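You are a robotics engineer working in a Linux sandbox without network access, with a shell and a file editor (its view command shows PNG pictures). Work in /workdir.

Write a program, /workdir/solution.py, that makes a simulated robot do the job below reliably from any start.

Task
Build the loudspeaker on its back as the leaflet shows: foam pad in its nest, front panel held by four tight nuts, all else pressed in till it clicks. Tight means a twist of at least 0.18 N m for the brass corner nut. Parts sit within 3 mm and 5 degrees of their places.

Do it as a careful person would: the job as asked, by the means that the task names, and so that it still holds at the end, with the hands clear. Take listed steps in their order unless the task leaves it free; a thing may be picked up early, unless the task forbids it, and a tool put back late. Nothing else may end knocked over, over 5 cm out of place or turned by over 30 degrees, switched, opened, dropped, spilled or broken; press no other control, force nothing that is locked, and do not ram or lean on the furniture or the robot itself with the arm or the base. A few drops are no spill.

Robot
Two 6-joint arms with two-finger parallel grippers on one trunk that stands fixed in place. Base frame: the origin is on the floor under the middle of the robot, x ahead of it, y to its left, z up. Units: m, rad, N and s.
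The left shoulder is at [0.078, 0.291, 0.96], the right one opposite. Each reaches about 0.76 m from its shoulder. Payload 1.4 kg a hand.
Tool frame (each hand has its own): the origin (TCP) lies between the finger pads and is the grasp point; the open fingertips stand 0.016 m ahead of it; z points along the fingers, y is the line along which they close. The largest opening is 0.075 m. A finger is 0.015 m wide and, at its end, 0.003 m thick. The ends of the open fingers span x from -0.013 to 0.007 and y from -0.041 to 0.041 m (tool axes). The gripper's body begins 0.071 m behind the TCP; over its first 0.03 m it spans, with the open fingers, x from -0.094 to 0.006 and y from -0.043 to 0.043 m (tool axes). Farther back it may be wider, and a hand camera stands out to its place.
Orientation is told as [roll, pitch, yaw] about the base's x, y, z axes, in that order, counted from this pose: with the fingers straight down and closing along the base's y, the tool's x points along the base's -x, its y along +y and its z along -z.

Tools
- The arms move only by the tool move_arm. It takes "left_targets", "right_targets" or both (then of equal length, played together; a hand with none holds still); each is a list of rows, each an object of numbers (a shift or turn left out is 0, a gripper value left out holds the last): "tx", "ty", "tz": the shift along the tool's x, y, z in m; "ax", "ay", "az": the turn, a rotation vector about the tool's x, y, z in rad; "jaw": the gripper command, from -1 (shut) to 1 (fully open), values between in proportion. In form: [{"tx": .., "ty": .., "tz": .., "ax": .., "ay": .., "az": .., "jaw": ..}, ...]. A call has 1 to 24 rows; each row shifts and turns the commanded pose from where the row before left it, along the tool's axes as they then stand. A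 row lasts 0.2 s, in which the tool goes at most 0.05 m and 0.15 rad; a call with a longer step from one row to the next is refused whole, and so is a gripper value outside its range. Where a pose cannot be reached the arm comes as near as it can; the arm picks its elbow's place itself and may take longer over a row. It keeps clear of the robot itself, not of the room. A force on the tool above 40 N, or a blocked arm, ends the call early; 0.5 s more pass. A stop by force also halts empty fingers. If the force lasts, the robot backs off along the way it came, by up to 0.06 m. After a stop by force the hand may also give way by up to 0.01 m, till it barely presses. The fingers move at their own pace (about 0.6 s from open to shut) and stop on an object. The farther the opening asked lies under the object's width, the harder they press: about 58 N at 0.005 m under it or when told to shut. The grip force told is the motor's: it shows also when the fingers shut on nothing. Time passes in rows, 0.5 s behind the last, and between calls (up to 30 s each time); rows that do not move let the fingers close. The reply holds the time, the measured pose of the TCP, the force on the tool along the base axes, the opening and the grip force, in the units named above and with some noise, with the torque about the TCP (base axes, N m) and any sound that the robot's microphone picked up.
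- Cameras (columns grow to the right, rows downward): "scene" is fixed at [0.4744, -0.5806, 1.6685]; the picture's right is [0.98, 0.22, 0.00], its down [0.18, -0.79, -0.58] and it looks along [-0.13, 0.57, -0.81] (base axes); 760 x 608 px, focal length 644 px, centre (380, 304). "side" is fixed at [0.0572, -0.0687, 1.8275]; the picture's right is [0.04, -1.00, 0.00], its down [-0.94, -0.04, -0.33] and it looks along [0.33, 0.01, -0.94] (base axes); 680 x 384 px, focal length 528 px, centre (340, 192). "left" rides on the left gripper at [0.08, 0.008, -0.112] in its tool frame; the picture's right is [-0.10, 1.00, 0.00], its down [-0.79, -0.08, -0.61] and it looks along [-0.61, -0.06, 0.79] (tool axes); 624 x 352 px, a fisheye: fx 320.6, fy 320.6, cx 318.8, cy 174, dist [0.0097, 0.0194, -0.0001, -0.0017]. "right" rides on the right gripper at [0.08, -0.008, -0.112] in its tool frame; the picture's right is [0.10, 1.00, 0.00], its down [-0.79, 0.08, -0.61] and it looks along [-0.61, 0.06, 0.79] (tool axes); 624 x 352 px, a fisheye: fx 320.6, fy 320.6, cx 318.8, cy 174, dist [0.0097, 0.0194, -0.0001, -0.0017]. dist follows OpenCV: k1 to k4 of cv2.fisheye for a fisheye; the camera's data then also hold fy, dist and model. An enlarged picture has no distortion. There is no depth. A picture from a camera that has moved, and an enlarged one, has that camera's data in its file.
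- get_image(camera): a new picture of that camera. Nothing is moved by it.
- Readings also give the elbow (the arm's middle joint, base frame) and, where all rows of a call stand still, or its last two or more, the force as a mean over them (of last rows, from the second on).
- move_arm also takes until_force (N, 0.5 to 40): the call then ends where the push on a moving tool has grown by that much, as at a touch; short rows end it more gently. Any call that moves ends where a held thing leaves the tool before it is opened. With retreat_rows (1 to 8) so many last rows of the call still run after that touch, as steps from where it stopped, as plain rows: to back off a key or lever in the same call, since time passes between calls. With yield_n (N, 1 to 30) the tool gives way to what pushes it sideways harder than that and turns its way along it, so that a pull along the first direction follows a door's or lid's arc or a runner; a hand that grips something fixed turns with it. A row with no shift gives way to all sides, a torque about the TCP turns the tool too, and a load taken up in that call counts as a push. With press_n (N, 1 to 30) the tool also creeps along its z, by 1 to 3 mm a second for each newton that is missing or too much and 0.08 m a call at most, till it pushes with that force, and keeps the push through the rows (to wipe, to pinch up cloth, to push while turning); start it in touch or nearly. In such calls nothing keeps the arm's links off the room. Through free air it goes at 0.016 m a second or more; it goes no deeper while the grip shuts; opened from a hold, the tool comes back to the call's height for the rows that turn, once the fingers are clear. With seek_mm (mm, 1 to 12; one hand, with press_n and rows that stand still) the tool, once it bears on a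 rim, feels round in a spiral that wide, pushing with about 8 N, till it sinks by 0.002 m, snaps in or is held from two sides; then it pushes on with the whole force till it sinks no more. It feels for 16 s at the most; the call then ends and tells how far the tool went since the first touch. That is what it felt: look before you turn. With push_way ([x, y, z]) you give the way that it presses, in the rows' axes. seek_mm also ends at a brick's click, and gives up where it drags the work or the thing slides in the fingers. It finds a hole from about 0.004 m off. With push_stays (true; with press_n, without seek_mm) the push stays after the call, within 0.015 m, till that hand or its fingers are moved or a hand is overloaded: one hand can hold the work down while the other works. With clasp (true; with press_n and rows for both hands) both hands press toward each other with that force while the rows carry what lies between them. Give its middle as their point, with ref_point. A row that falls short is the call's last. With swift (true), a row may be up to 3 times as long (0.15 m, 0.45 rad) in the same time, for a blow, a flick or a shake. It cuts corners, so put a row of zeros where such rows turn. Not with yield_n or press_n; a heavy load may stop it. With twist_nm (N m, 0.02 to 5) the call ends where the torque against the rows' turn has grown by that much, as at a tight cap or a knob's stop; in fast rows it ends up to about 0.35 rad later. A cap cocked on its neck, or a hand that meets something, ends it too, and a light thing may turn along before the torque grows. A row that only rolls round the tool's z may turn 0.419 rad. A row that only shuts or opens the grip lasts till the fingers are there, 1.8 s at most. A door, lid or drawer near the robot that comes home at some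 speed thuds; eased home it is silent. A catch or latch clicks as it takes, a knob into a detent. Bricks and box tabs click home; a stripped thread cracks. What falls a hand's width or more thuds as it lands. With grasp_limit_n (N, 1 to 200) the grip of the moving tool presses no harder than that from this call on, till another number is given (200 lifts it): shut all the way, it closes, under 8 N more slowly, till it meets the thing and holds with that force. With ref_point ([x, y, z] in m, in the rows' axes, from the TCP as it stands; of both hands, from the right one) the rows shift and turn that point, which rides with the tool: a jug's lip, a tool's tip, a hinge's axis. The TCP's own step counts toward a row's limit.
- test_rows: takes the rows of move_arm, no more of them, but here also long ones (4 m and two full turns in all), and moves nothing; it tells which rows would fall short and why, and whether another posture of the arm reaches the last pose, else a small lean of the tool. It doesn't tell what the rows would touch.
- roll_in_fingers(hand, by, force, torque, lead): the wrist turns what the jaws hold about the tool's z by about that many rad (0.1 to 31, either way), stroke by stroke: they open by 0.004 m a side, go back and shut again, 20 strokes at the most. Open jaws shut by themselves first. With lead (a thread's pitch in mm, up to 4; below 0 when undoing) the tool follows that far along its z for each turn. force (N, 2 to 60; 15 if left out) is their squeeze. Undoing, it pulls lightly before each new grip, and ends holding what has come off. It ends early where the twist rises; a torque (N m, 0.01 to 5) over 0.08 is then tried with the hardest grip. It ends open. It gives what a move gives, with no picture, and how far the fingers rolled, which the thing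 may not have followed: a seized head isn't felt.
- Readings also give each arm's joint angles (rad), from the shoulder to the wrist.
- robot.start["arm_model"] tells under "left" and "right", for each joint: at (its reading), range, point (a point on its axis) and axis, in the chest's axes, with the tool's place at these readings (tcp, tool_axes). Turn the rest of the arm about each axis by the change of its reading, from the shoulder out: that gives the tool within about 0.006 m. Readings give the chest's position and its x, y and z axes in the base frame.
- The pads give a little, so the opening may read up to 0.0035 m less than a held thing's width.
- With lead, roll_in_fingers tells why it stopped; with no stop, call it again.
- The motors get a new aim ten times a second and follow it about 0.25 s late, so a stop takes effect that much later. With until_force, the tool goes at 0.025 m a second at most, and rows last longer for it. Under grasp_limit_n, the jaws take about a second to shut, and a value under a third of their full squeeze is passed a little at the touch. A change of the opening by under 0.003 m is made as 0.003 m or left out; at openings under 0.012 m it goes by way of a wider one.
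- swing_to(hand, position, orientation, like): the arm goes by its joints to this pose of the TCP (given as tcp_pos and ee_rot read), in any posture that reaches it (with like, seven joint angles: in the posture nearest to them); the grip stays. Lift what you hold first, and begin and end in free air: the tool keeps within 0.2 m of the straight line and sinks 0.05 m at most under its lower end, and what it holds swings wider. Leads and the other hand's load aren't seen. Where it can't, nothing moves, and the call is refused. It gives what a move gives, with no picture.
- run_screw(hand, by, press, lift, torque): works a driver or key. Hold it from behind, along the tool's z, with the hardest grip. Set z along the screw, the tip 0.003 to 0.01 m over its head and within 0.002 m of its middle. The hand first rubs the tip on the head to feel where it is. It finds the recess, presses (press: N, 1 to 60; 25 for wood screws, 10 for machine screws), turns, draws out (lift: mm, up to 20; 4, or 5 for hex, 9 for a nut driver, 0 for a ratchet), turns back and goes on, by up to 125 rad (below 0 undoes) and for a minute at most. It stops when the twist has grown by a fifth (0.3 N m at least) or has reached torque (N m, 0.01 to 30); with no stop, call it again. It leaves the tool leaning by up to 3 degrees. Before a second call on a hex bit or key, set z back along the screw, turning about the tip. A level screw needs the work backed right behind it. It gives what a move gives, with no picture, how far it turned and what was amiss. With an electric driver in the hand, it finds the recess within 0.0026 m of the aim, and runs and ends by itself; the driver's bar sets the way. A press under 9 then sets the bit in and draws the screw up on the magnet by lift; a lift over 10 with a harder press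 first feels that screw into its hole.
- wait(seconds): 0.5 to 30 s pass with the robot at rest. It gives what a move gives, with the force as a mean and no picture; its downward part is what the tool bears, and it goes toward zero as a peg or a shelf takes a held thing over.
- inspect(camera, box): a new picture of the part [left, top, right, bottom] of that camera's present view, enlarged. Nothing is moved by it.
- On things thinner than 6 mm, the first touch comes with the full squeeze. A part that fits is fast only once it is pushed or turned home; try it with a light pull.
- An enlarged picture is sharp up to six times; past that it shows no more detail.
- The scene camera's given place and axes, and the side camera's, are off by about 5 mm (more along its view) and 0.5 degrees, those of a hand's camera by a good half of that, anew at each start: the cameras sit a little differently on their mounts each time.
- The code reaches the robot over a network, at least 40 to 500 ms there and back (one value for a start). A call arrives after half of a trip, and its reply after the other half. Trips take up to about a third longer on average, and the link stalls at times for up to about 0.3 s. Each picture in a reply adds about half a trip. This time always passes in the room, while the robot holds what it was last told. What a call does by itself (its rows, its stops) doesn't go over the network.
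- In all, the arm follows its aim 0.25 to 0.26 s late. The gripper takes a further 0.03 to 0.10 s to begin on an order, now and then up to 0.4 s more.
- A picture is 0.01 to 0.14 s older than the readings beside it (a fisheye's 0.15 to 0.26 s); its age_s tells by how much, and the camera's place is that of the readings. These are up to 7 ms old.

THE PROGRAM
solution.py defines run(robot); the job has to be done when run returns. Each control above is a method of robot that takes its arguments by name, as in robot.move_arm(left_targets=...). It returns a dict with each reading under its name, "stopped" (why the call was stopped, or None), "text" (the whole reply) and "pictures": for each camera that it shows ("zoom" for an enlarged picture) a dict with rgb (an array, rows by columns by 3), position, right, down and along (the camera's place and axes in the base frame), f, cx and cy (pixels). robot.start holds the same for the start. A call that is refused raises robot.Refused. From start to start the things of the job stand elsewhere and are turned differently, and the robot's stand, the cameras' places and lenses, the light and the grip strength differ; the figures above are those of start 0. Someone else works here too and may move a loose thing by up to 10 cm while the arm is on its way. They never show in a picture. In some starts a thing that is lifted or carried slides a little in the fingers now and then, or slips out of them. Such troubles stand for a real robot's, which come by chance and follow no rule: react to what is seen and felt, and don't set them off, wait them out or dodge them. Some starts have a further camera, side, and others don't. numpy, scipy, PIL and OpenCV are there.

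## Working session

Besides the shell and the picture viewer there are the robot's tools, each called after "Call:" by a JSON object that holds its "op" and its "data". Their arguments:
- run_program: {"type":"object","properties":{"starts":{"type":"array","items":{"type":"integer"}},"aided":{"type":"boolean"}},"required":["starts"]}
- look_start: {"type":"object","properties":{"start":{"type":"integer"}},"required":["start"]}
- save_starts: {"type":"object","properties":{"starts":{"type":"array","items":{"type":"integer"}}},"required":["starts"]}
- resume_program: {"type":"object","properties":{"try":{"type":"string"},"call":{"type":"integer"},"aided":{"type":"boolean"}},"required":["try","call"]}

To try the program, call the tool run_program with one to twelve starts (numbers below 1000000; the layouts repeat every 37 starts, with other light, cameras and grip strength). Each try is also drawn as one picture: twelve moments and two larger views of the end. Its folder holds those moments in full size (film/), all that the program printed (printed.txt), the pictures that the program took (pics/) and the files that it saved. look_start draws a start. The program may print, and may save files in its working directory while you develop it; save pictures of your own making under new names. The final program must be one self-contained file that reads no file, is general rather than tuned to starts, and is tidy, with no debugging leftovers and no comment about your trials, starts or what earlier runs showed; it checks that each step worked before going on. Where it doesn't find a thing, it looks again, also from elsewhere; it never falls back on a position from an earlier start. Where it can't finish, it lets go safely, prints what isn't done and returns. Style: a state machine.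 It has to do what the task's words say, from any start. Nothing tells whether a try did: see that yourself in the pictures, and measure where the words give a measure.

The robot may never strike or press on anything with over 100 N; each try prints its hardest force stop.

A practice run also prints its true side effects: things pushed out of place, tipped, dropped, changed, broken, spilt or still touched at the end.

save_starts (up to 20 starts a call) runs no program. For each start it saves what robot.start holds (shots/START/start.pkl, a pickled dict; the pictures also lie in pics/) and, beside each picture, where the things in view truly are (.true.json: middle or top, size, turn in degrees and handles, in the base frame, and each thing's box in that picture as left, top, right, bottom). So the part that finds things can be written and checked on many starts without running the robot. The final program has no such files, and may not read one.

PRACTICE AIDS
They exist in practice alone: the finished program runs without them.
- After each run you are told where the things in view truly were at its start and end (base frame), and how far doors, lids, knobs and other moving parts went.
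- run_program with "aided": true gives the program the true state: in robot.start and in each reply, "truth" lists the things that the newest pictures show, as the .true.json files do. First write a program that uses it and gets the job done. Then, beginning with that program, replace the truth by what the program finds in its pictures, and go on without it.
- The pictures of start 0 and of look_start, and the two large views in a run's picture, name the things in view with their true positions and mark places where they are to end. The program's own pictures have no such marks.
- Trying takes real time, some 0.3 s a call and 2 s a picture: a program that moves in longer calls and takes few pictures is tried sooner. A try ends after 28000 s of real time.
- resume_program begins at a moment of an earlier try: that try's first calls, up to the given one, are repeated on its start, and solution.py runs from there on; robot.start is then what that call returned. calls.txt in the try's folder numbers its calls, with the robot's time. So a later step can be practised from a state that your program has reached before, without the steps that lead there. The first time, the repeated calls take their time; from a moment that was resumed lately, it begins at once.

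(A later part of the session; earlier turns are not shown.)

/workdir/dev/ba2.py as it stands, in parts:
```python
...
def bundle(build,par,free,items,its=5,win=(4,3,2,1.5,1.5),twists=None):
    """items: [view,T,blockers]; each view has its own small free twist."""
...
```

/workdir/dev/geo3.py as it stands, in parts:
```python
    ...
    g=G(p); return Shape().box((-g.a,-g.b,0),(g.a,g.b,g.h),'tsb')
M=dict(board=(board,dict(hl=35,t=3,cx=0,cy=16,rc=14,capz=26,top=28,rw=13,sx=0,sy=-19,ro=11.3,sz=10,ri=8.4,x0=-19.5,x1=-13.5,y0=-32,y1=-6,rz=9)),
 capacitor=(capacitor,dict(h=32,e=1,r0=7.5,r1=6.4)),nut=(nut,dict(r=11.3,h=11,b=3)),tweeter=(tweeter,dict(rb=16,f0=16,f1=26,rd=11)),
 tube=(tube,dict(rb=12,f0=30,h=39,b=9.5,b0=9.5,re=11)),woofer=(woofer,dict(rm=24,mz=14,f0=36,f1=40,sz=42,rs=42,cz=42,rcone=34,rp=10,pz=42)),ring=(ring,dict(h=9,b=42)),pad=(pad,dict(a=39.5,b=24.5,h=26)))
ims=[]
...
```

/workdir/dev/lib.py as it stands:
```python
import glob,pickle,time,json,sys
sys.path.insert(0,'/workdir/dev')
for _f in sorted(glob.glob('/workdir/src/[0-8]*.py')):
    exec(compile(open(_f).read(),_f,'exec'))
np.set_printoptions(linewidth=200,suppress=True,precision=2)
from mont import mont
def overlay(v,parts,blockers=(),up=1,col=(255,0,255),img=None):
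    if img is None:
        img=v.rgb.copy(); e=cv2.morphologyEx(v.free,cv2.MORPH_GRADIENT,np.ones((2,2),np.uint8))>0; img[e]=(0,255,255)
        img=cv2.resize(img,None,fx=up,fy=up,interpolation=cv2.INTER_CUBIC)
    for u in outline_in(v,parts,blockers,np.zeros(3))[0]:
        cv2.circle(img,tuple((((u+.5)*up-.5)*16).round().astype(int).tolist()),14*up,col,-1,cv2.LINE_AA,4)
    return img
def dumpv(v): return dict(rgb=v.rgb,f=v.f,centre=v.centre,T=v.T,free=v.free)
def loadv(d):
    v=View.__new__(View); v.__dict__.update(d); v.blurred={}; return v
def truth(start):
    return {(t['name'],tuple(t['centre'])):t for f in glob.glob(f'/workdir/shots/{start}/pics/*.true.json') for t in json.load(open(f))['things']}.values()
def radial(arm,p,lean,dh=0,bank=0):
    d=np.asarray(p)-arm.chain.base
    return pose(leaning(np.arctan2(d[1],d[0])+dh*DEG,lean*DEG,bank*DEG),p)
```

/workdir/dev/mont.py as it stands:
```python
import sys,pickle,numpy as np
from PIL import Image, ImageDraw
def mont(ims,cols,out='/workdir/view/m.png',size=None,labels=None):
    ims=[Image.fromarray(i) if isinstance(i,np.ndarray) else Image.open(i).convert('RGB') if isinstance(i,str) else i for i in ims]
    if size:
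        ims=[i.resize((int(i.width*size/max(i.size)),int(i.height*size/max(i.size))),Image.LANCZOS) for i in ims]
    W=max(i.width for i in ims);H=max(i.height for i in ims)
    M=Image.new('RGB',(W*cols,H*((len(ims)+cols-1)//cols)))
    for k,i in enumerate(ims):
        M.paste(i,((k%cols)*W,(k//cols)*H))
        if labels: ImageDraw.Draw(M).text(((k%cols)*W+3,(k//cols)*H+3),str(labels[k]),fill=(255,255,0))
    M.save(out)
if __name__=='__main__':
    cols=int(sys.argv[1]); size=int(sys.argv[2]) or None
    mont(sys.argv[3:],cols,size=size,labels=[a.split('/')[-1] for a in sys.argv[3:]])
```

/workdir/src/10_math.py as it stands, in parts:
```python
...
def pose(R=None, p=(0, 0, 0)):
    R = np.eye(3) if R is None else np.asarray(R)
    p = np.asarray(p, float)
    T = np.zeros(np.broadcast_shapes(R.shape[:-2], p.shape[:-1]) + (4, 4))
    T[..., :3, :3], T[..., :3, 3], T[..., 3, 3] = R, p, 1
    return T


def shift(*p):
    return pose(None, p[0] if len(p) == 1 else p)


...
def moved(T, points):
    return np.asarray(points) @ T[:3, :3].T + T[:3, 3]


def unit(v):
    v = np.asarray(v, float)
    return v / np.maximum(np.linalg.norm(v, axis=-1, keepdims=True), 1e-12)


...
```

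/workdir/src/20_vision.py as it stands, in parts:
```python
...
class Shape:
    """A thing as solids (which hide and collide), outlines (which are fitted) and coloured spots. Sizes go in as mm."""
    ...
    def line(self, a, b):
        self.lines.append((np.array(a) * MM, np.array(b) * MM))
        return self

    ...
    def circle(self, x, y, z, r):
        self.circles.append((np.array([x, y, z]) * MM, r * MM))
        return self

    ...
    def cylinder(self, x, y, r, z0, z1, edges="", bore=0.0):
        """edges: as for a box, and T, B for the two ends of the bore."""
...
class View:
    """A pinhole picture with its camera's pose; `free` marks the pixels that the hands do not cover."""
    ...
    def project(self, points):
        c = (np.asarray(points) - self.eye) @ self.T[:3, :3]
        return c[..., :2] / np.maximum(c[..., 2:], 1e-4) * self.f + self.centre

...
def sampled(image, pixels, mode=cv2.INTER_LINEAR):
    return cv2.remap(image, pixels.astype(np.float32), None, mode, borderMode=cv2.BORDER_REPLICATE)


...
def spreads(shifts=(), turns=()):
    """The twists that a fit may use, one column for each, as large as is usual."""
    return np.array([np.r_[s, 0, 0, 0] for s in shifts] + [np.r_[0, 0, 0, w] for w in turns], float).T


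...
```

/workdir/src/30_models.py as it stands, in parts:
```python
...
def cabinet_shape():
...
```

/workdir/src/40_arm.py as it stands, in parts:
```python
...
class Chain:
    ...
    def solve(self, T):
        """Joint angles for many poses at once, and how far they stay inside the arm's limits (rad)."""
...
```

View /workdir/view/a.png

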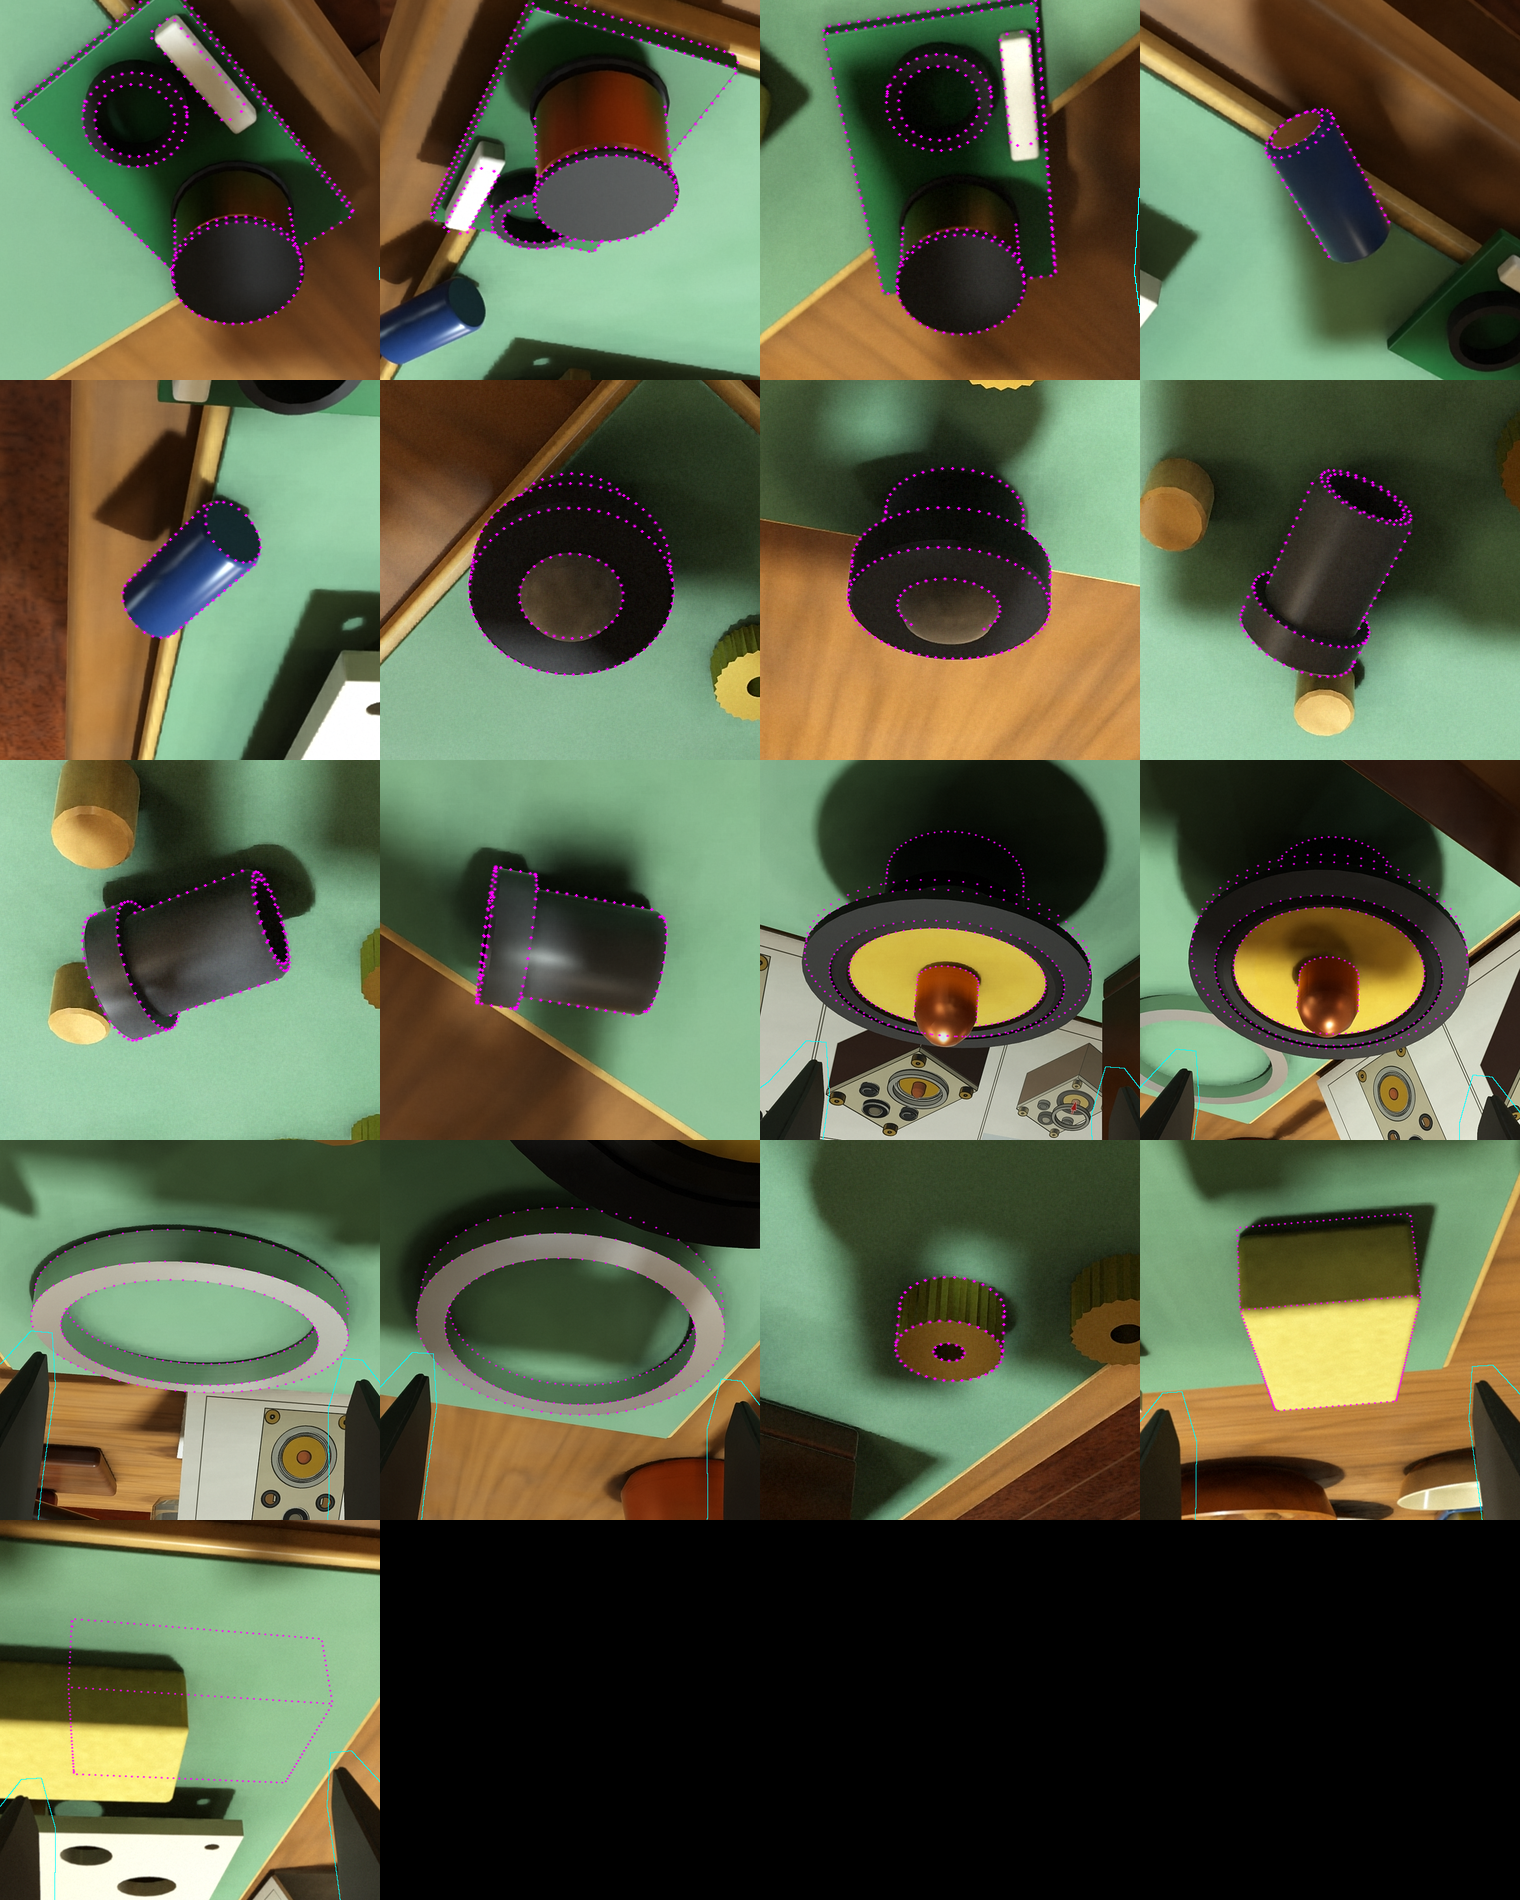

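```bash
cd /workdir/dev && sed -i 's/f0=36,f1=40,sz=42,rs=42,cz=42,rcone=34,rp=10,pz=42/f0=40,f1=44,sz=44,rs=41.5,cz=42.4,rcone=35,rp=11,pz=42/; s/y0=-32,y1=-6/y0=-32,y1=-2.5/; s/\[:3\]\]$/[:1]]/; s/^mont(ims,4.*$//' geo3.py && cat >> geo3.py <<'E'
W,tr,data,cal,cam=pickle.load(open(f'../runs/013_start3/data.pkl','rb'))
for d in data:
    v=loadv(d['v'])
    if d['tag']=='nest' and d['side']=='right': ims.append(overlay(v,[(cabinet_shape(),W)]))
    if d['tag']=='finger':
        im=v.rgb.copy(); T=d['other']
        for z in range(20,-130,-10):
            for x in range(-100,101,10):
                u=v.project(moved(T,np.array([x,-37.5,z])*MM)); cv2.circle(im,tuple(int(a) for a in u.round()),1 if x%50 or z%50 else 3,(255,0,0) if x and z else (0,255,255),-1)
        ims.append(im); print(moved(inv(T),v.eye))
mont(ims,3,'/workdir/view/a.png',size=520)
E
python3 geo3.py board woofer 2>&1 | cut -c1-420
```

```text
board 0 4 0.32 [-0.  0. -0.]
board 3 4 0.31 [0. 0. 0.]
hl=34.96(0.03) t=3.71(0.04) cx=-0.01(0.03) cy=16.03(0.03) rc=14.13(0.02) capz=26.14(0.06) top=27.88(0.05) rw=13.47(0.02) sx=-0.04(0.02) sy=-19.02(0.03) ro=11.03(0.02) sz=9.96(0.05) ri=8.49(0.02) x0=-19.94(0.03) x1=-14.10(0.03) y0=-31.66(0.12) y1=-2.13(0.06) rz=8.52(0.05) [0.64 0.71 0.69 0.77 0.52 0.74 0.55 0.73]
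hl=34.96(0.03) t=3.71(0.04) cx=0.01(0.03) cy=16.02(0.03) rc=14.07(0.02) capz=26.09(0.06) top=27.93(0.05) rw=13.47(0.02) sx=-0.04(0.02) sy=-19.02(0.03) ro=11.03(0.02) sz=9.97(0.05) ri=8.49(0.02) x0=-19.94(0.03) x1=-14.10(0.03) y0=-31.54(0.12) y1=-2.13(0.06) rz=8.52(0.05) [0.63 0.71 0.69 0.78 0.52 0.74 0.54 0.74]
woofer 0 1 0.49 [ 0.  0. -0.]
woofer 3 3 0.43 [-0. -0. -0.]
rm=23.65(0.12) mz=14.00(1.83) f0=41.26(0.26) f1=44.27(0.25) sz=44.27(0.25) rs=40.94(0.02) cz=42.40(1.83) rcone=35.00(1.83) rp=10.93(0.03) pz=42.00(1.83) [0.74 0.71 0.66 0.79]
rm=23.66(0.12) mz=14.00(1.83) f0=41.31(0.26) f1=44.32(0.26) sz=44.32(0.26) rs=40.94(0.02) cz=42.40(1.83) rcone=35.00(1.83) rp=10.93(0.03) pz=42.00(1.83) [0.74 0.71 0.66 0.79]
[-0.02 -0.25 -0.04]
[ 0.1  -0.22 -0.03]
```

View /workdir/view/a.png

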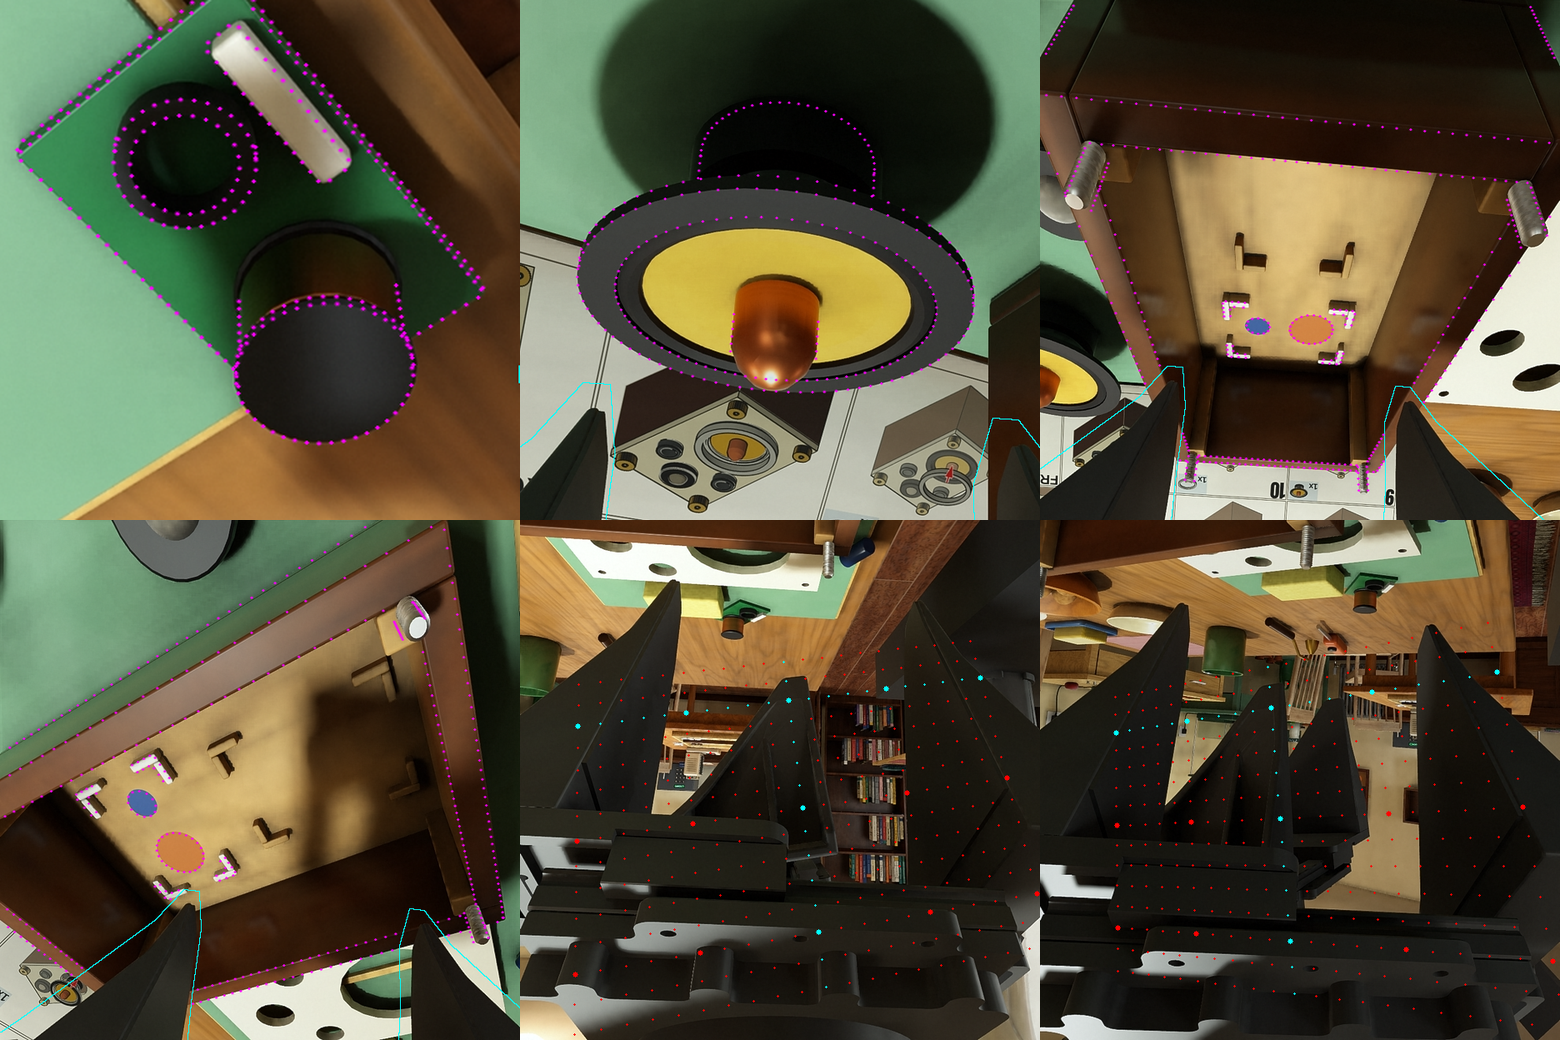

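```bash
cd /workdir/dev && cat > geo4.py <<'E'
from ba2 import *
def G(p): return type('G',(),p)
def nest(p):
    g=G(p); s=cabinet_shape()
    for i,j in CORNERS:
        for grown in (0,g.w):
            x,y,z=g.cx+(g.a+grown)*i,(g.b+grown)*j,10+g.h
            s.line((x,y,z),(x,(g.b-9)*j,z)).line((x,y,z),(g.cx+(g.a-9)*i,y,z))
    return s
items=[];wo=[]
for s in (0,3):
    W,tr,data,cal,cam=pickle.load(open(f'../runs/013_start{s}/data.pkl','rb'))
    items+=[[loadv(d['v']),W,()] for d in data if d['tag']=='nest']
    c=[t for t in tr if t['name']=='woofer'][0]['centre']
    wo+=[[loadv(d['v']),shift(c[0],c[1],.7705),()] for d in data if d['tag']=='woofer']
par=dict(cx=-42,a=41,b=26.3,w=4,h=6)
v,T,_=items[-1]; T=fit([v],[(cabinet_shape(),T)],T[:3,3],spreads(np.eye(3)*.002,np.eye(3)*.01)).move@T
bundle(nest,par,list(par),items,its=6,win=(6,4,3,2,1.5))
ims=[overlay(items[-1][0],[(nest(par),items[-1][1])])[20:420,180:580]]
def woofer(p):
    g=G(p); s=Shape().cylinder(0,0,g.rm,0,14,'sb').cylinder(0,0,50,41.3,g.f1,'tbT',41).circle(0,0,g.cz,g.rcone).cylinder(0,0,11,g.pz,54,'sb')
    return s
par=dict(rm=24,f1=44.3,cz=42.4,rcone=35,pz=41)
for it in wo: it[1]=fit([it[0]],[(woofer(par),it[1])],it[1][:3,3],spreads(np.eye(3)*.003,np.eye(3)*.005)).move@it[1]
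bundle(woofer,par,list(par),wo,its=6,win=(6,4,3,2,1.5))
im=overlay(wo[2][0],[(woofer(par),wo[2][1])]); ims.append((255*(im/255)**.55).astype(np.uint8)[60:560,62:562])
W,tr,data,cal,cam=pickle.load(open(f'../runs/013_start0/data.pkl','rb'))
d=[d for d in data if d['tag']=='finger'][0]; v=loadv(d['v']); T=d['other']
g=np.stack(np.meshgrid(np.arange(40,-100,-.25),np.arange(30,-110,-.25)),-1); P=np.stack([g[...,0],np.full(g.shape[:2],-39.),g[...,1]],-1)*MM
im=(255*(sampled(v.rgb,v.project(moved(T,P)),cv2.INTER_CUBIC)/255)**.5).astype(np.uint8)
im[::40,::40]=(255,0,0); im[1::40,::40]=(255,0,0); im[120,::4]=(0,255,255); im[::4,160]=(0,255,255); ims.append(im)
mont(ims,3,'/workdir/view/a.png',size=480)
E
python3 geo4.py 2>&1 | cut -c1-420
```

```text
cx=-43.23(0.08) a=39.97(0.09) b=26.65(0.06) w=3.36(0.08) h=6.92(0.14) [0.76 0.74 0.77 0.68 0.71 0.75 0.75]
rm=25.73(0.04) f1=44.37(0.04) cz=41.97(0.04) rcone=34.40(0.02) pz=40.92(0.05) [0.76 0.76 0.76 0.83]
```

View /workdir/view/a.png

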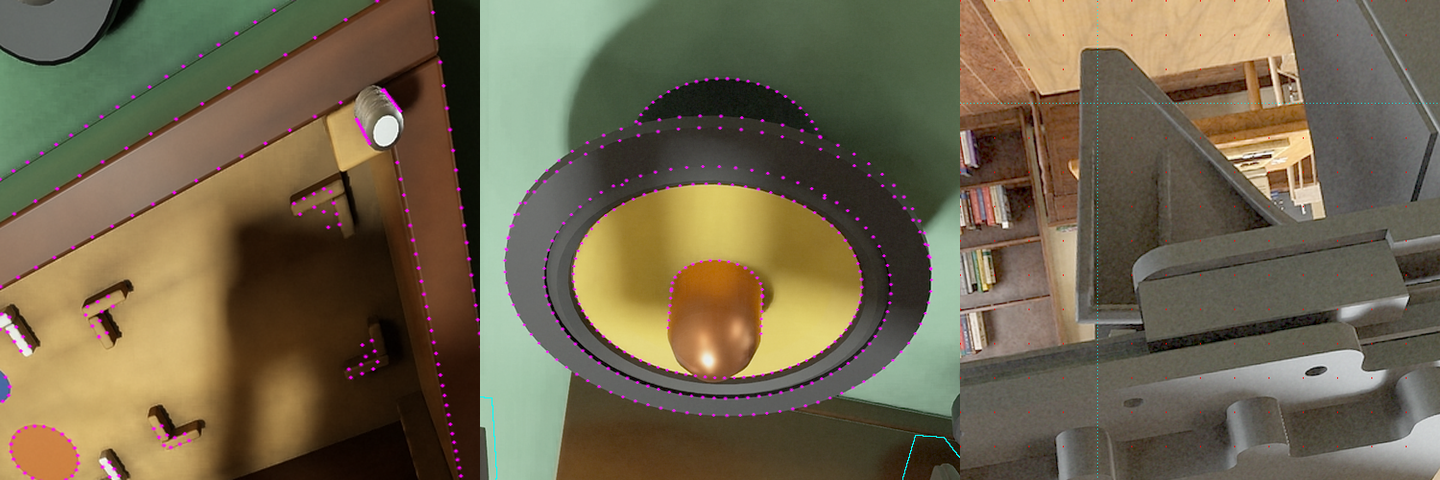

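```bash
cd /workdir/dev && cat > geo5.py <<'E'
from ba2 import *
def G(p): return type('G',(),p)
def pinhole(p,f=600,n=624):
    g=(np.stack(np.meshgrid(np.arange(n),np.arange(n)),-1)-(n-1)/2)/f
    r=np.linalg.norm(g,axis=-1,keepdims=True)+1e-9; t=np.arctan(r); k=p['dist']; td=t*(1+k[0]*t**2+k[1]*t**4+k[2]*t**6+k[3]*t**8)
    uv=g/r*td*[p['f'],p['fy']]+[p['cx']-.5,p['cy']-.5]
    return View({**p,'rgb':sampled(p['rgb'],uv,cv2.INTER_CUBIC),'f':f,'cx':n/2,'cy':n/2})
ZS=(15.5,12,4,-8,-25)
def fingers(p):
    s=Shape(); XI=(p['x0'],p['x1'],p['x2'],p['x3'],p['x4']); TO=(p['t0'],p['t1'],p['t2'],p['t3'],p['t4'])
    for sg in (1,-1):
        I=[(x,sg*(37.5+p['yi']),z) for x,z in zip((-7,-11,-17,-27,-45),ZS)]; I[0]=(-7,I[0][1],p['zt'])
        O=[(6,sg*(37.5+t),z) for t,z in zip(TO,ZS)]
        for a,b in zip(I,I[1:]): s.line(a,b)
        for a,b in zip(O[1:],O[2:]): s.line(a,b)
        s.line(O[1],(0,sg*(37.5+p['t0']),p['zt'])).line((0,sg*(37.5+p['t0']),p['zt']),(-7,sg*(37.5+p['t0']),p['zt'])).line((-7,sg*(37.5+p['t0']),p['zt']),I[0])
    return s
par=dict(x0=0,x1=0,x2=0,x3=0,x4=0,t0=2.5,t1=3.5,t2=6,t3=10,t4=16,yi=0,zt=16)
items=[]
for s in range(20):
    st=pickle.load(open(f'../shots/{s}/start.pkl','rb'))
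    for side in ('left','right'):
        v=pinhole(st['pictures'][side]); T=pose(Rotation.from_euler('xyz',st[side+'_ee_rot']).as_matrix()@FINGERS_DOWN,st[side+'_tcp_pos'])
        v.T=inv(T)@v.T; items.append([v,np.eye(4),(),spreads(np.eye(3)*.002,np.eye(3)*.003)])
print(np.std([it[0].eye*[1,0,1] for it in items],0)*1000)
if __name__=='__main__':
    ims=[]
    for it in items[:8:2]:
        v=it[0]; im=overlay(v,[(fingers(par),np.eye(4))],up=2); im=(255*(im/255)**.7).astype(np.uint8)
        for sg in (1,-1):
            u=(v.project(np.array([0,sg*42,5])*MM)*2).astype(int); ims.append(im[u[1]-110:u[1]+190,u[0]-130:u[0]+130])
    mont(ims,4,'/workdir/view/a.png')
E
python3 geo5.py 2>&1 | cut -c1-420
```

```text
[0.57 0.   0.52]
```

View /workdir/view/a.png

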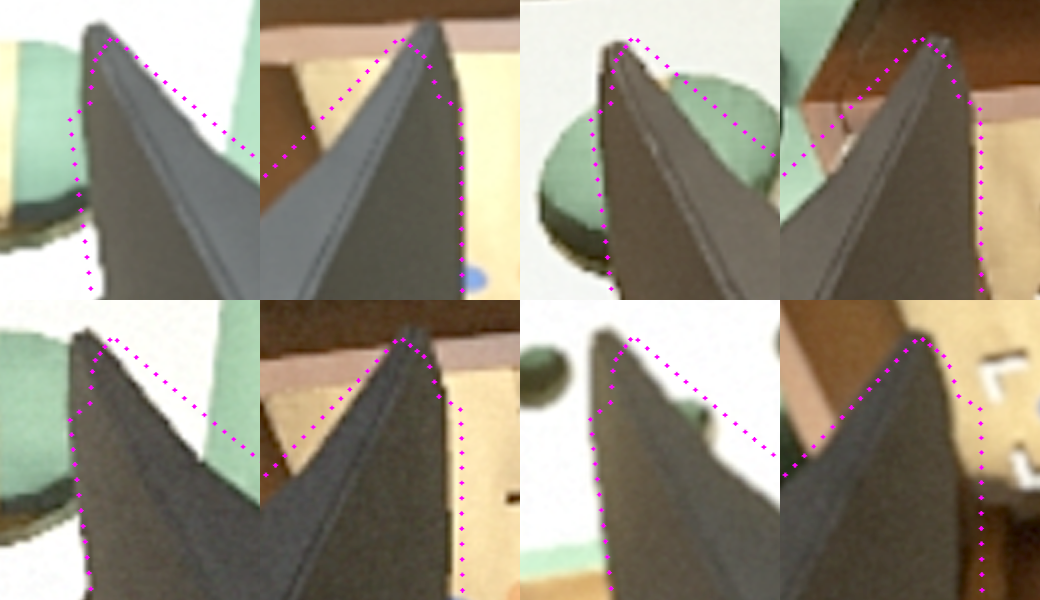

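```bash
cd /workdir/dev && cat > geo6.py <<'E'
from geo5 import *
IN=((-8,None),(-11,12),(-17,3),(-27,-7),(-42,-21)); OUT=((-5,None),(1,12),(6,3),(6.5,-8),(7,-20))
def fingers(p):
    s=Shape()
    for sg in (1,-1):
        P=[(x,sg*p[f'i{k}'],z if z else p['zt']) for k,(x,z) in enumerate(IN)][::-1]+[(x,sg*p[f'o{k}'],z if z else p['zt']) for k,(x,z) in enumerate(OUT)]
        for a,b in zip(P,P[1:]): s.line(a,b)
    return s
par=dict(i0=36.5,i1=36.5,i2=37,i3=37,i4=37,o0=38.3,o1=39.3,o2=41,o3=44,o4=48,zt=16.5)
for r in range(3):
    for it in items:
        f=fit([it[0]],[(fingers(par),np.eye(4))],np.zeros(3),it[3]); it[1]=f.move; it.append(f.score)
    good=[it[:4] for it in items if it[-1]>0.3]
    off=np.array([it[1][:3,3] for it in good])*1000; print(len(good),off.mean(0),off.std(0))
    bundle(fingers,par,list(par),good,its=3)
    if r<2: par['zt']+=0
ims=[]
for it in items[1:12:3]:
    v=it[0]; im=overlay(v,[(fingers(par),it[1])],up=2); im=(255*(im/255)**.7).astype(np.uint8)
    for sg in (1,-1):
        u=(v.project(np.array([0,sg*42,5])*MM)*2).astype(int); ims.append(im[u[1]-100:u[1]+120,u[0]-100:u[0]+100])
mont(ims,4,'/workdir/view/a.png')
print(np.array([it[1][:3,3] for it in items]).T*1000)
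E
python3 geo6.py 2>&1 | cut -c1-330
```

```text
[0.57 0.   0.52]
15 [-0.31 -0.66 -2.4 ] [1.57 1.42 1.46]
i0=36.69(0.11) i1=36.63(0.08) i2=36.32(0.07) i3=37.15(0.07) i4=38.49(0.07) o0=36.15(0.13) o1=43.86(0.79) o2=41.94(0.11) o3=43.51(0.11) o4=47.86(0.13) zt=15.64(0.48) [0.62 0.67 0.62 0.64 0.59 0.69 0.62 0.68 0.66 0.6  0.74 0.7  0.68 0.57 0.66]
36 [-0.03 -0.16 -1.52] [1.66 1.33 2.59]
i0=36.30(0.08) i1=36.53(0.05) i2=36.17(0.05) i3=36.99(0.05) i4=38.34(0.05) o0=35.76(0.09) o1=43.39(0.07) o2=41.28(0.07) o3=42.63(0.07) o4=46.57(0.08) zt=14.00(0.31) [0.69 0.43 0.68 0.7  0.7  0.7  0.41 0.46 0.63 0.33 0.62 0.34 0.76 0.44 0.65 0.76 0.73 0.64 0.39 0.61 0.37 0.82 0.74 0.43 0.59 0.4  0.65 0.65 0.42 0.74 0.61 0.4  0.43
34 [ 0.44 -0.39 -0.96] [1.64 1.47 2.01]
i0=36.16(0.08) i1=36.46(0.05) i2=36.08(0.05) i3=36.88(0.05) i4=38.23(0.05) o0=35.64(0.09) o1=42.97(0.07) o2=40.88(0.07) o3=42.18(0.07) o4=45.84(0.08) zt=13.53(0.33) [0.33 0.43 0.36 0.68 0.41 0.7  0.4  0.46 0.61 0.34 0.61 0.75 0.43 0.64 0.76 0.72 0.64 0.4  0.6  0.36 0.8  0.73 0.44 0.63 0.42 0.64 0.64 0.42 0.74 0.62 0.42 0.41 0.37
[[-0.85  0.53 -2.21  0.61 -1.6   2.54 -1.75 -0.96 -0.23  1.23  0.89  0.99  0.38 -0.48  0.68 -0.08 -0.19  0.51 -0.17 -0.11 -1.17  1.47 -0.17 -0.19 -0.68  1.79  0.44  0.23  1.57 -3.94 -2.    1.72
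   1.23  3.51  1.48  1.42  2.54  0.96  5.08  0.31]
 [-0.85 -0.86  1.81  0.41  0.99 -1.92  1.12 -1.19  0.43  0.36 -1.88  0.    2.24  1.23  1.15 -1.66 -1.69 -1.11 -0.09  1.56 -1.66  0.21 -1.74 -3.15 -1.99 -0.35 -1.67 -0.13  0.1  -0.61  1.54  1.09
   2.41 -1.65 -0.54 -3.83  0.59 -0.55 -1.67  0.03]
 [ 0.62  0.91 -0.71 -4.23  0.34 -0.93  0.19 -2.79 -1.68  0.06 -0.88 -0.58 -2.01 -0.34 -4.58 -1.2   0.21 -0.44 -3.13  1.65 -0.49 -3.14  2.15 -4.84 -0.3   2.12 -0.32  1.35 -4.01 -0.82  0.25  1.24
  -0.49 -1.15 -3.36 -2.26  2.42  1.67 -3.14  2.97]]
```

View /workdir/view/a.png

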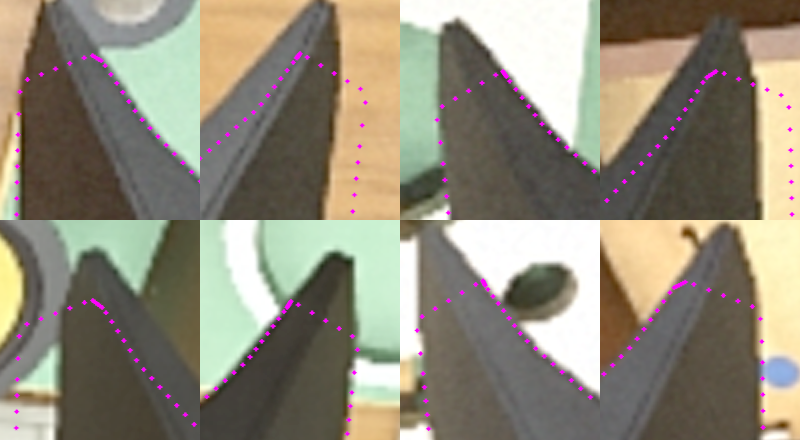

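```bash
cd /workdir/dev && sed -i 's/^IN=.*/IN=((5,None),(-7.5,16),(-14,8),(-24,-4),(-40,-19)); OUT=((5,None),(5.5,5),(6,-8),(6,-22),(6,-35))/; s/^par=dict(i0.*/par=dict(i0=37.5,i1=37.3,i2=37,i3=37,i4=37.5,o0=39,o1=41,o2=43,o3=46,o4=50,zt=16)/; s/^print(np.array.*//' geo6.py && python3 geo6.py 2>&1 | cut -c1-400
```

```text
[0.57 0.   0.52]
36 [ 1.75 -0.3  -0.76] [2.08 1.63 2.33]
i0=36.95(0.06) i1=37.03(0.05) i2=37.04(0.05) i3=37.28(0.05) i4=38.78(0.05) o0=39.78(0.07) o1=41.66(0.08) o2=43.35(0.08) o3=48.52(0.09) o4=53.89(0.10) zt=17.41(0.14) [0.68 0.8  0.64 0.71 0.69 0.68 0.44 0.64 0.74 0.67 0.68 0.78 0.74 0.66 0.75 0.73 0.6  0.77 0.59 0.58 0.65 0.79 0.76 0.42 0.62 0.63 0.66 0.63 0.63 0.77 0.76 0.65 0.41 0.39 0.78 0.78]
40 [ 1.73 -0.26 -1.91] [2.35 1.61 2.76]
i0=36.98(0.06) i1=36.95(0.05) i2=36.96(0.05) i3=37.25(0.04) i4=38.75(0.05) o0=39.91(0.06) o1=41.97(0.07) o2=43.69(0.08) o3=49.24(0.09) o4=54.81(0.09) zt=18.44(0.12) [0.79 0.91 0.76 0.81 0.77 0.75 0.73 0.83 0.74 0.81 0.73 0.77 0.85 0.83 0.74 0.85 0.84 0.8  0.72 0.84 0.66 0.67 0.76 0.89 0.87 0.47 0.72 0.72 0.78 0.74 0.71 0.78 0.87 0.84 0.73 0.42 0.43 0.85 0.83
 0.77]
40 [ 1.41 -0.27 -2.58] [2.35 1.61 2.69]
i0=36.85(0.06) i1=36.82(0.05) i2=36.84(0.05) i3=37.14(0.04) i4=38.65(0.05) o0=39.79(0.06) o1=41.87(0.07) o2=43.64(0.08) o3=49.27(0.09) o4=54.85(0.09) zt=18.56(0.12) [0.79 0.92 0.75 0.82 0.77 0.75 0.72 0.84 0.76 0.81 0.74 0.77 0.86 0.83 0.73 0.84 0.84 0.79 0.73 0.84 0.66 0.67 0.76 0.89 0.88 0.47 0.72 0.73 0.78 0.75 0.71 0.78 0.87 0.84 0.73 0.43 0.44 0.84 0.84
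 0.77]
```

View /workdir/view/a.png

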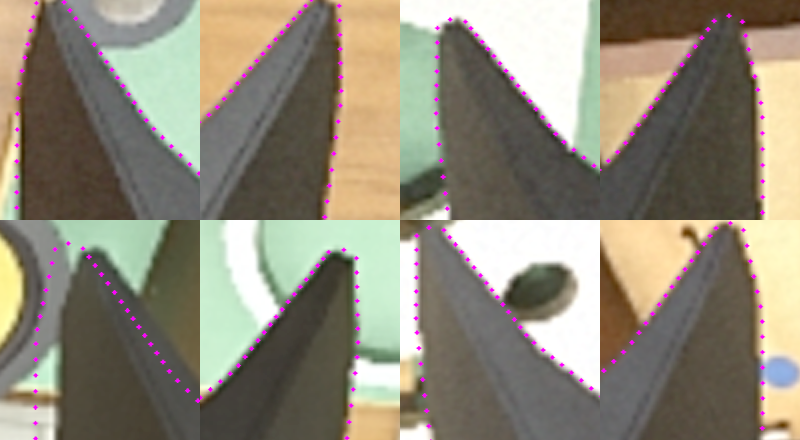

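```bash
cd /workdir/dev && python3 -c "
from lib import *
ims=[]
for s,c in ((0,'scene'),(2,'scene'),(5,'scene')):
    st=pickle.load(open(f'../shots/{s}/start.pkl','rb')); v=View(st['pictures'][c]); print(v.eye)
    sh=Shape().box((-120,-400,760),(140,400,890),'tsb')
    im=overlay(v,[(sh,np.eye(4))]); ims.append((255*(im/255)**.55).astype(np.uint8))
mont(ims,3,'/workdir/view/a.png',size=560)
"
```

```text
[ 0.47 -0.58  1.67]
[0.6  0.08 1.84]
[ 0.12 -0.47  1.68]
```

View /workdir/view/a.png

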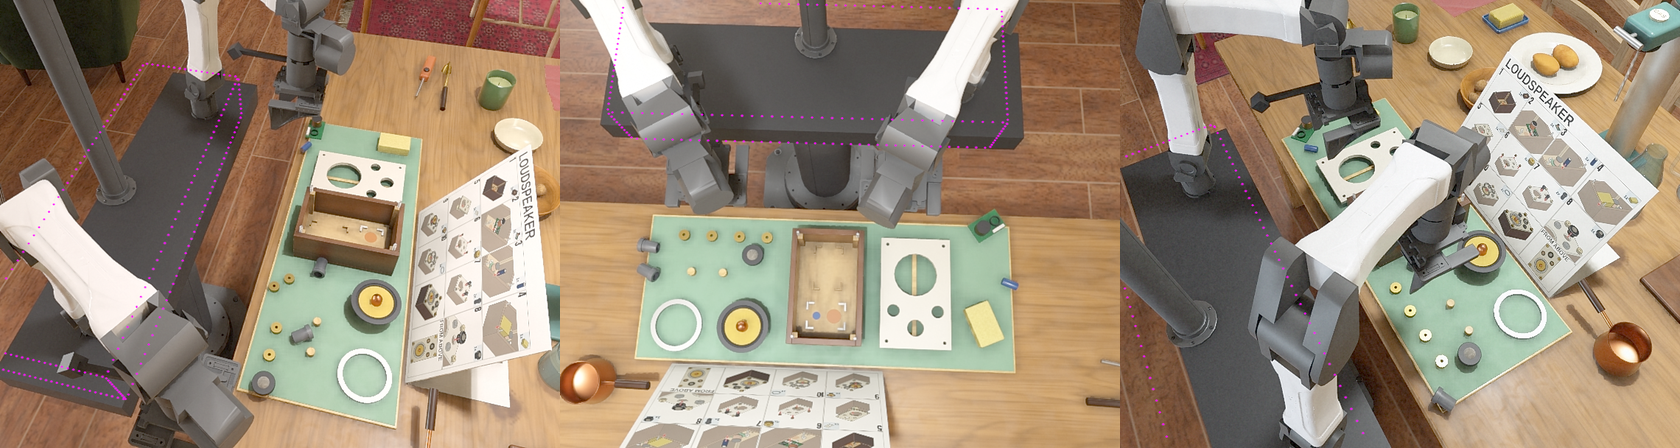

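```bash
cd /workdir/dev && python3 -c "
from lib import *
V=[View(pickle.load(open(f'../shots/{s}/start.pkl','rb'))['pictures']['scene']) for s in (0,2,5)]
def tri(obs):
    A=np.zeros((3,3));b=np.zeros(3)
    for i,u in obs:
        d=unit(V[i].ray(np.array(u)*760/560)); M=np.eye(3)-np.outer(d,d); A+=M;b+=M@V[i].eye
    p=np.linalg.solve(A,b); return p*1000,[(V[i].project(p)*560/760).round() for i,u in obs]
print(tri([(0,(257,85)),(1,(463,124)),(2,(103,128))]))
print(tri([(0,(171,72)),(1,(459,35))]))
"

```

```text
(array([155.96, 434.92, 849.54]), [array([248.,  82.]), array([459., 138.]), array([101., 124.])])
(array([-82.15, 451.18, 837.62]), [array([168.,  70.]), array([458.,  40.])])
```

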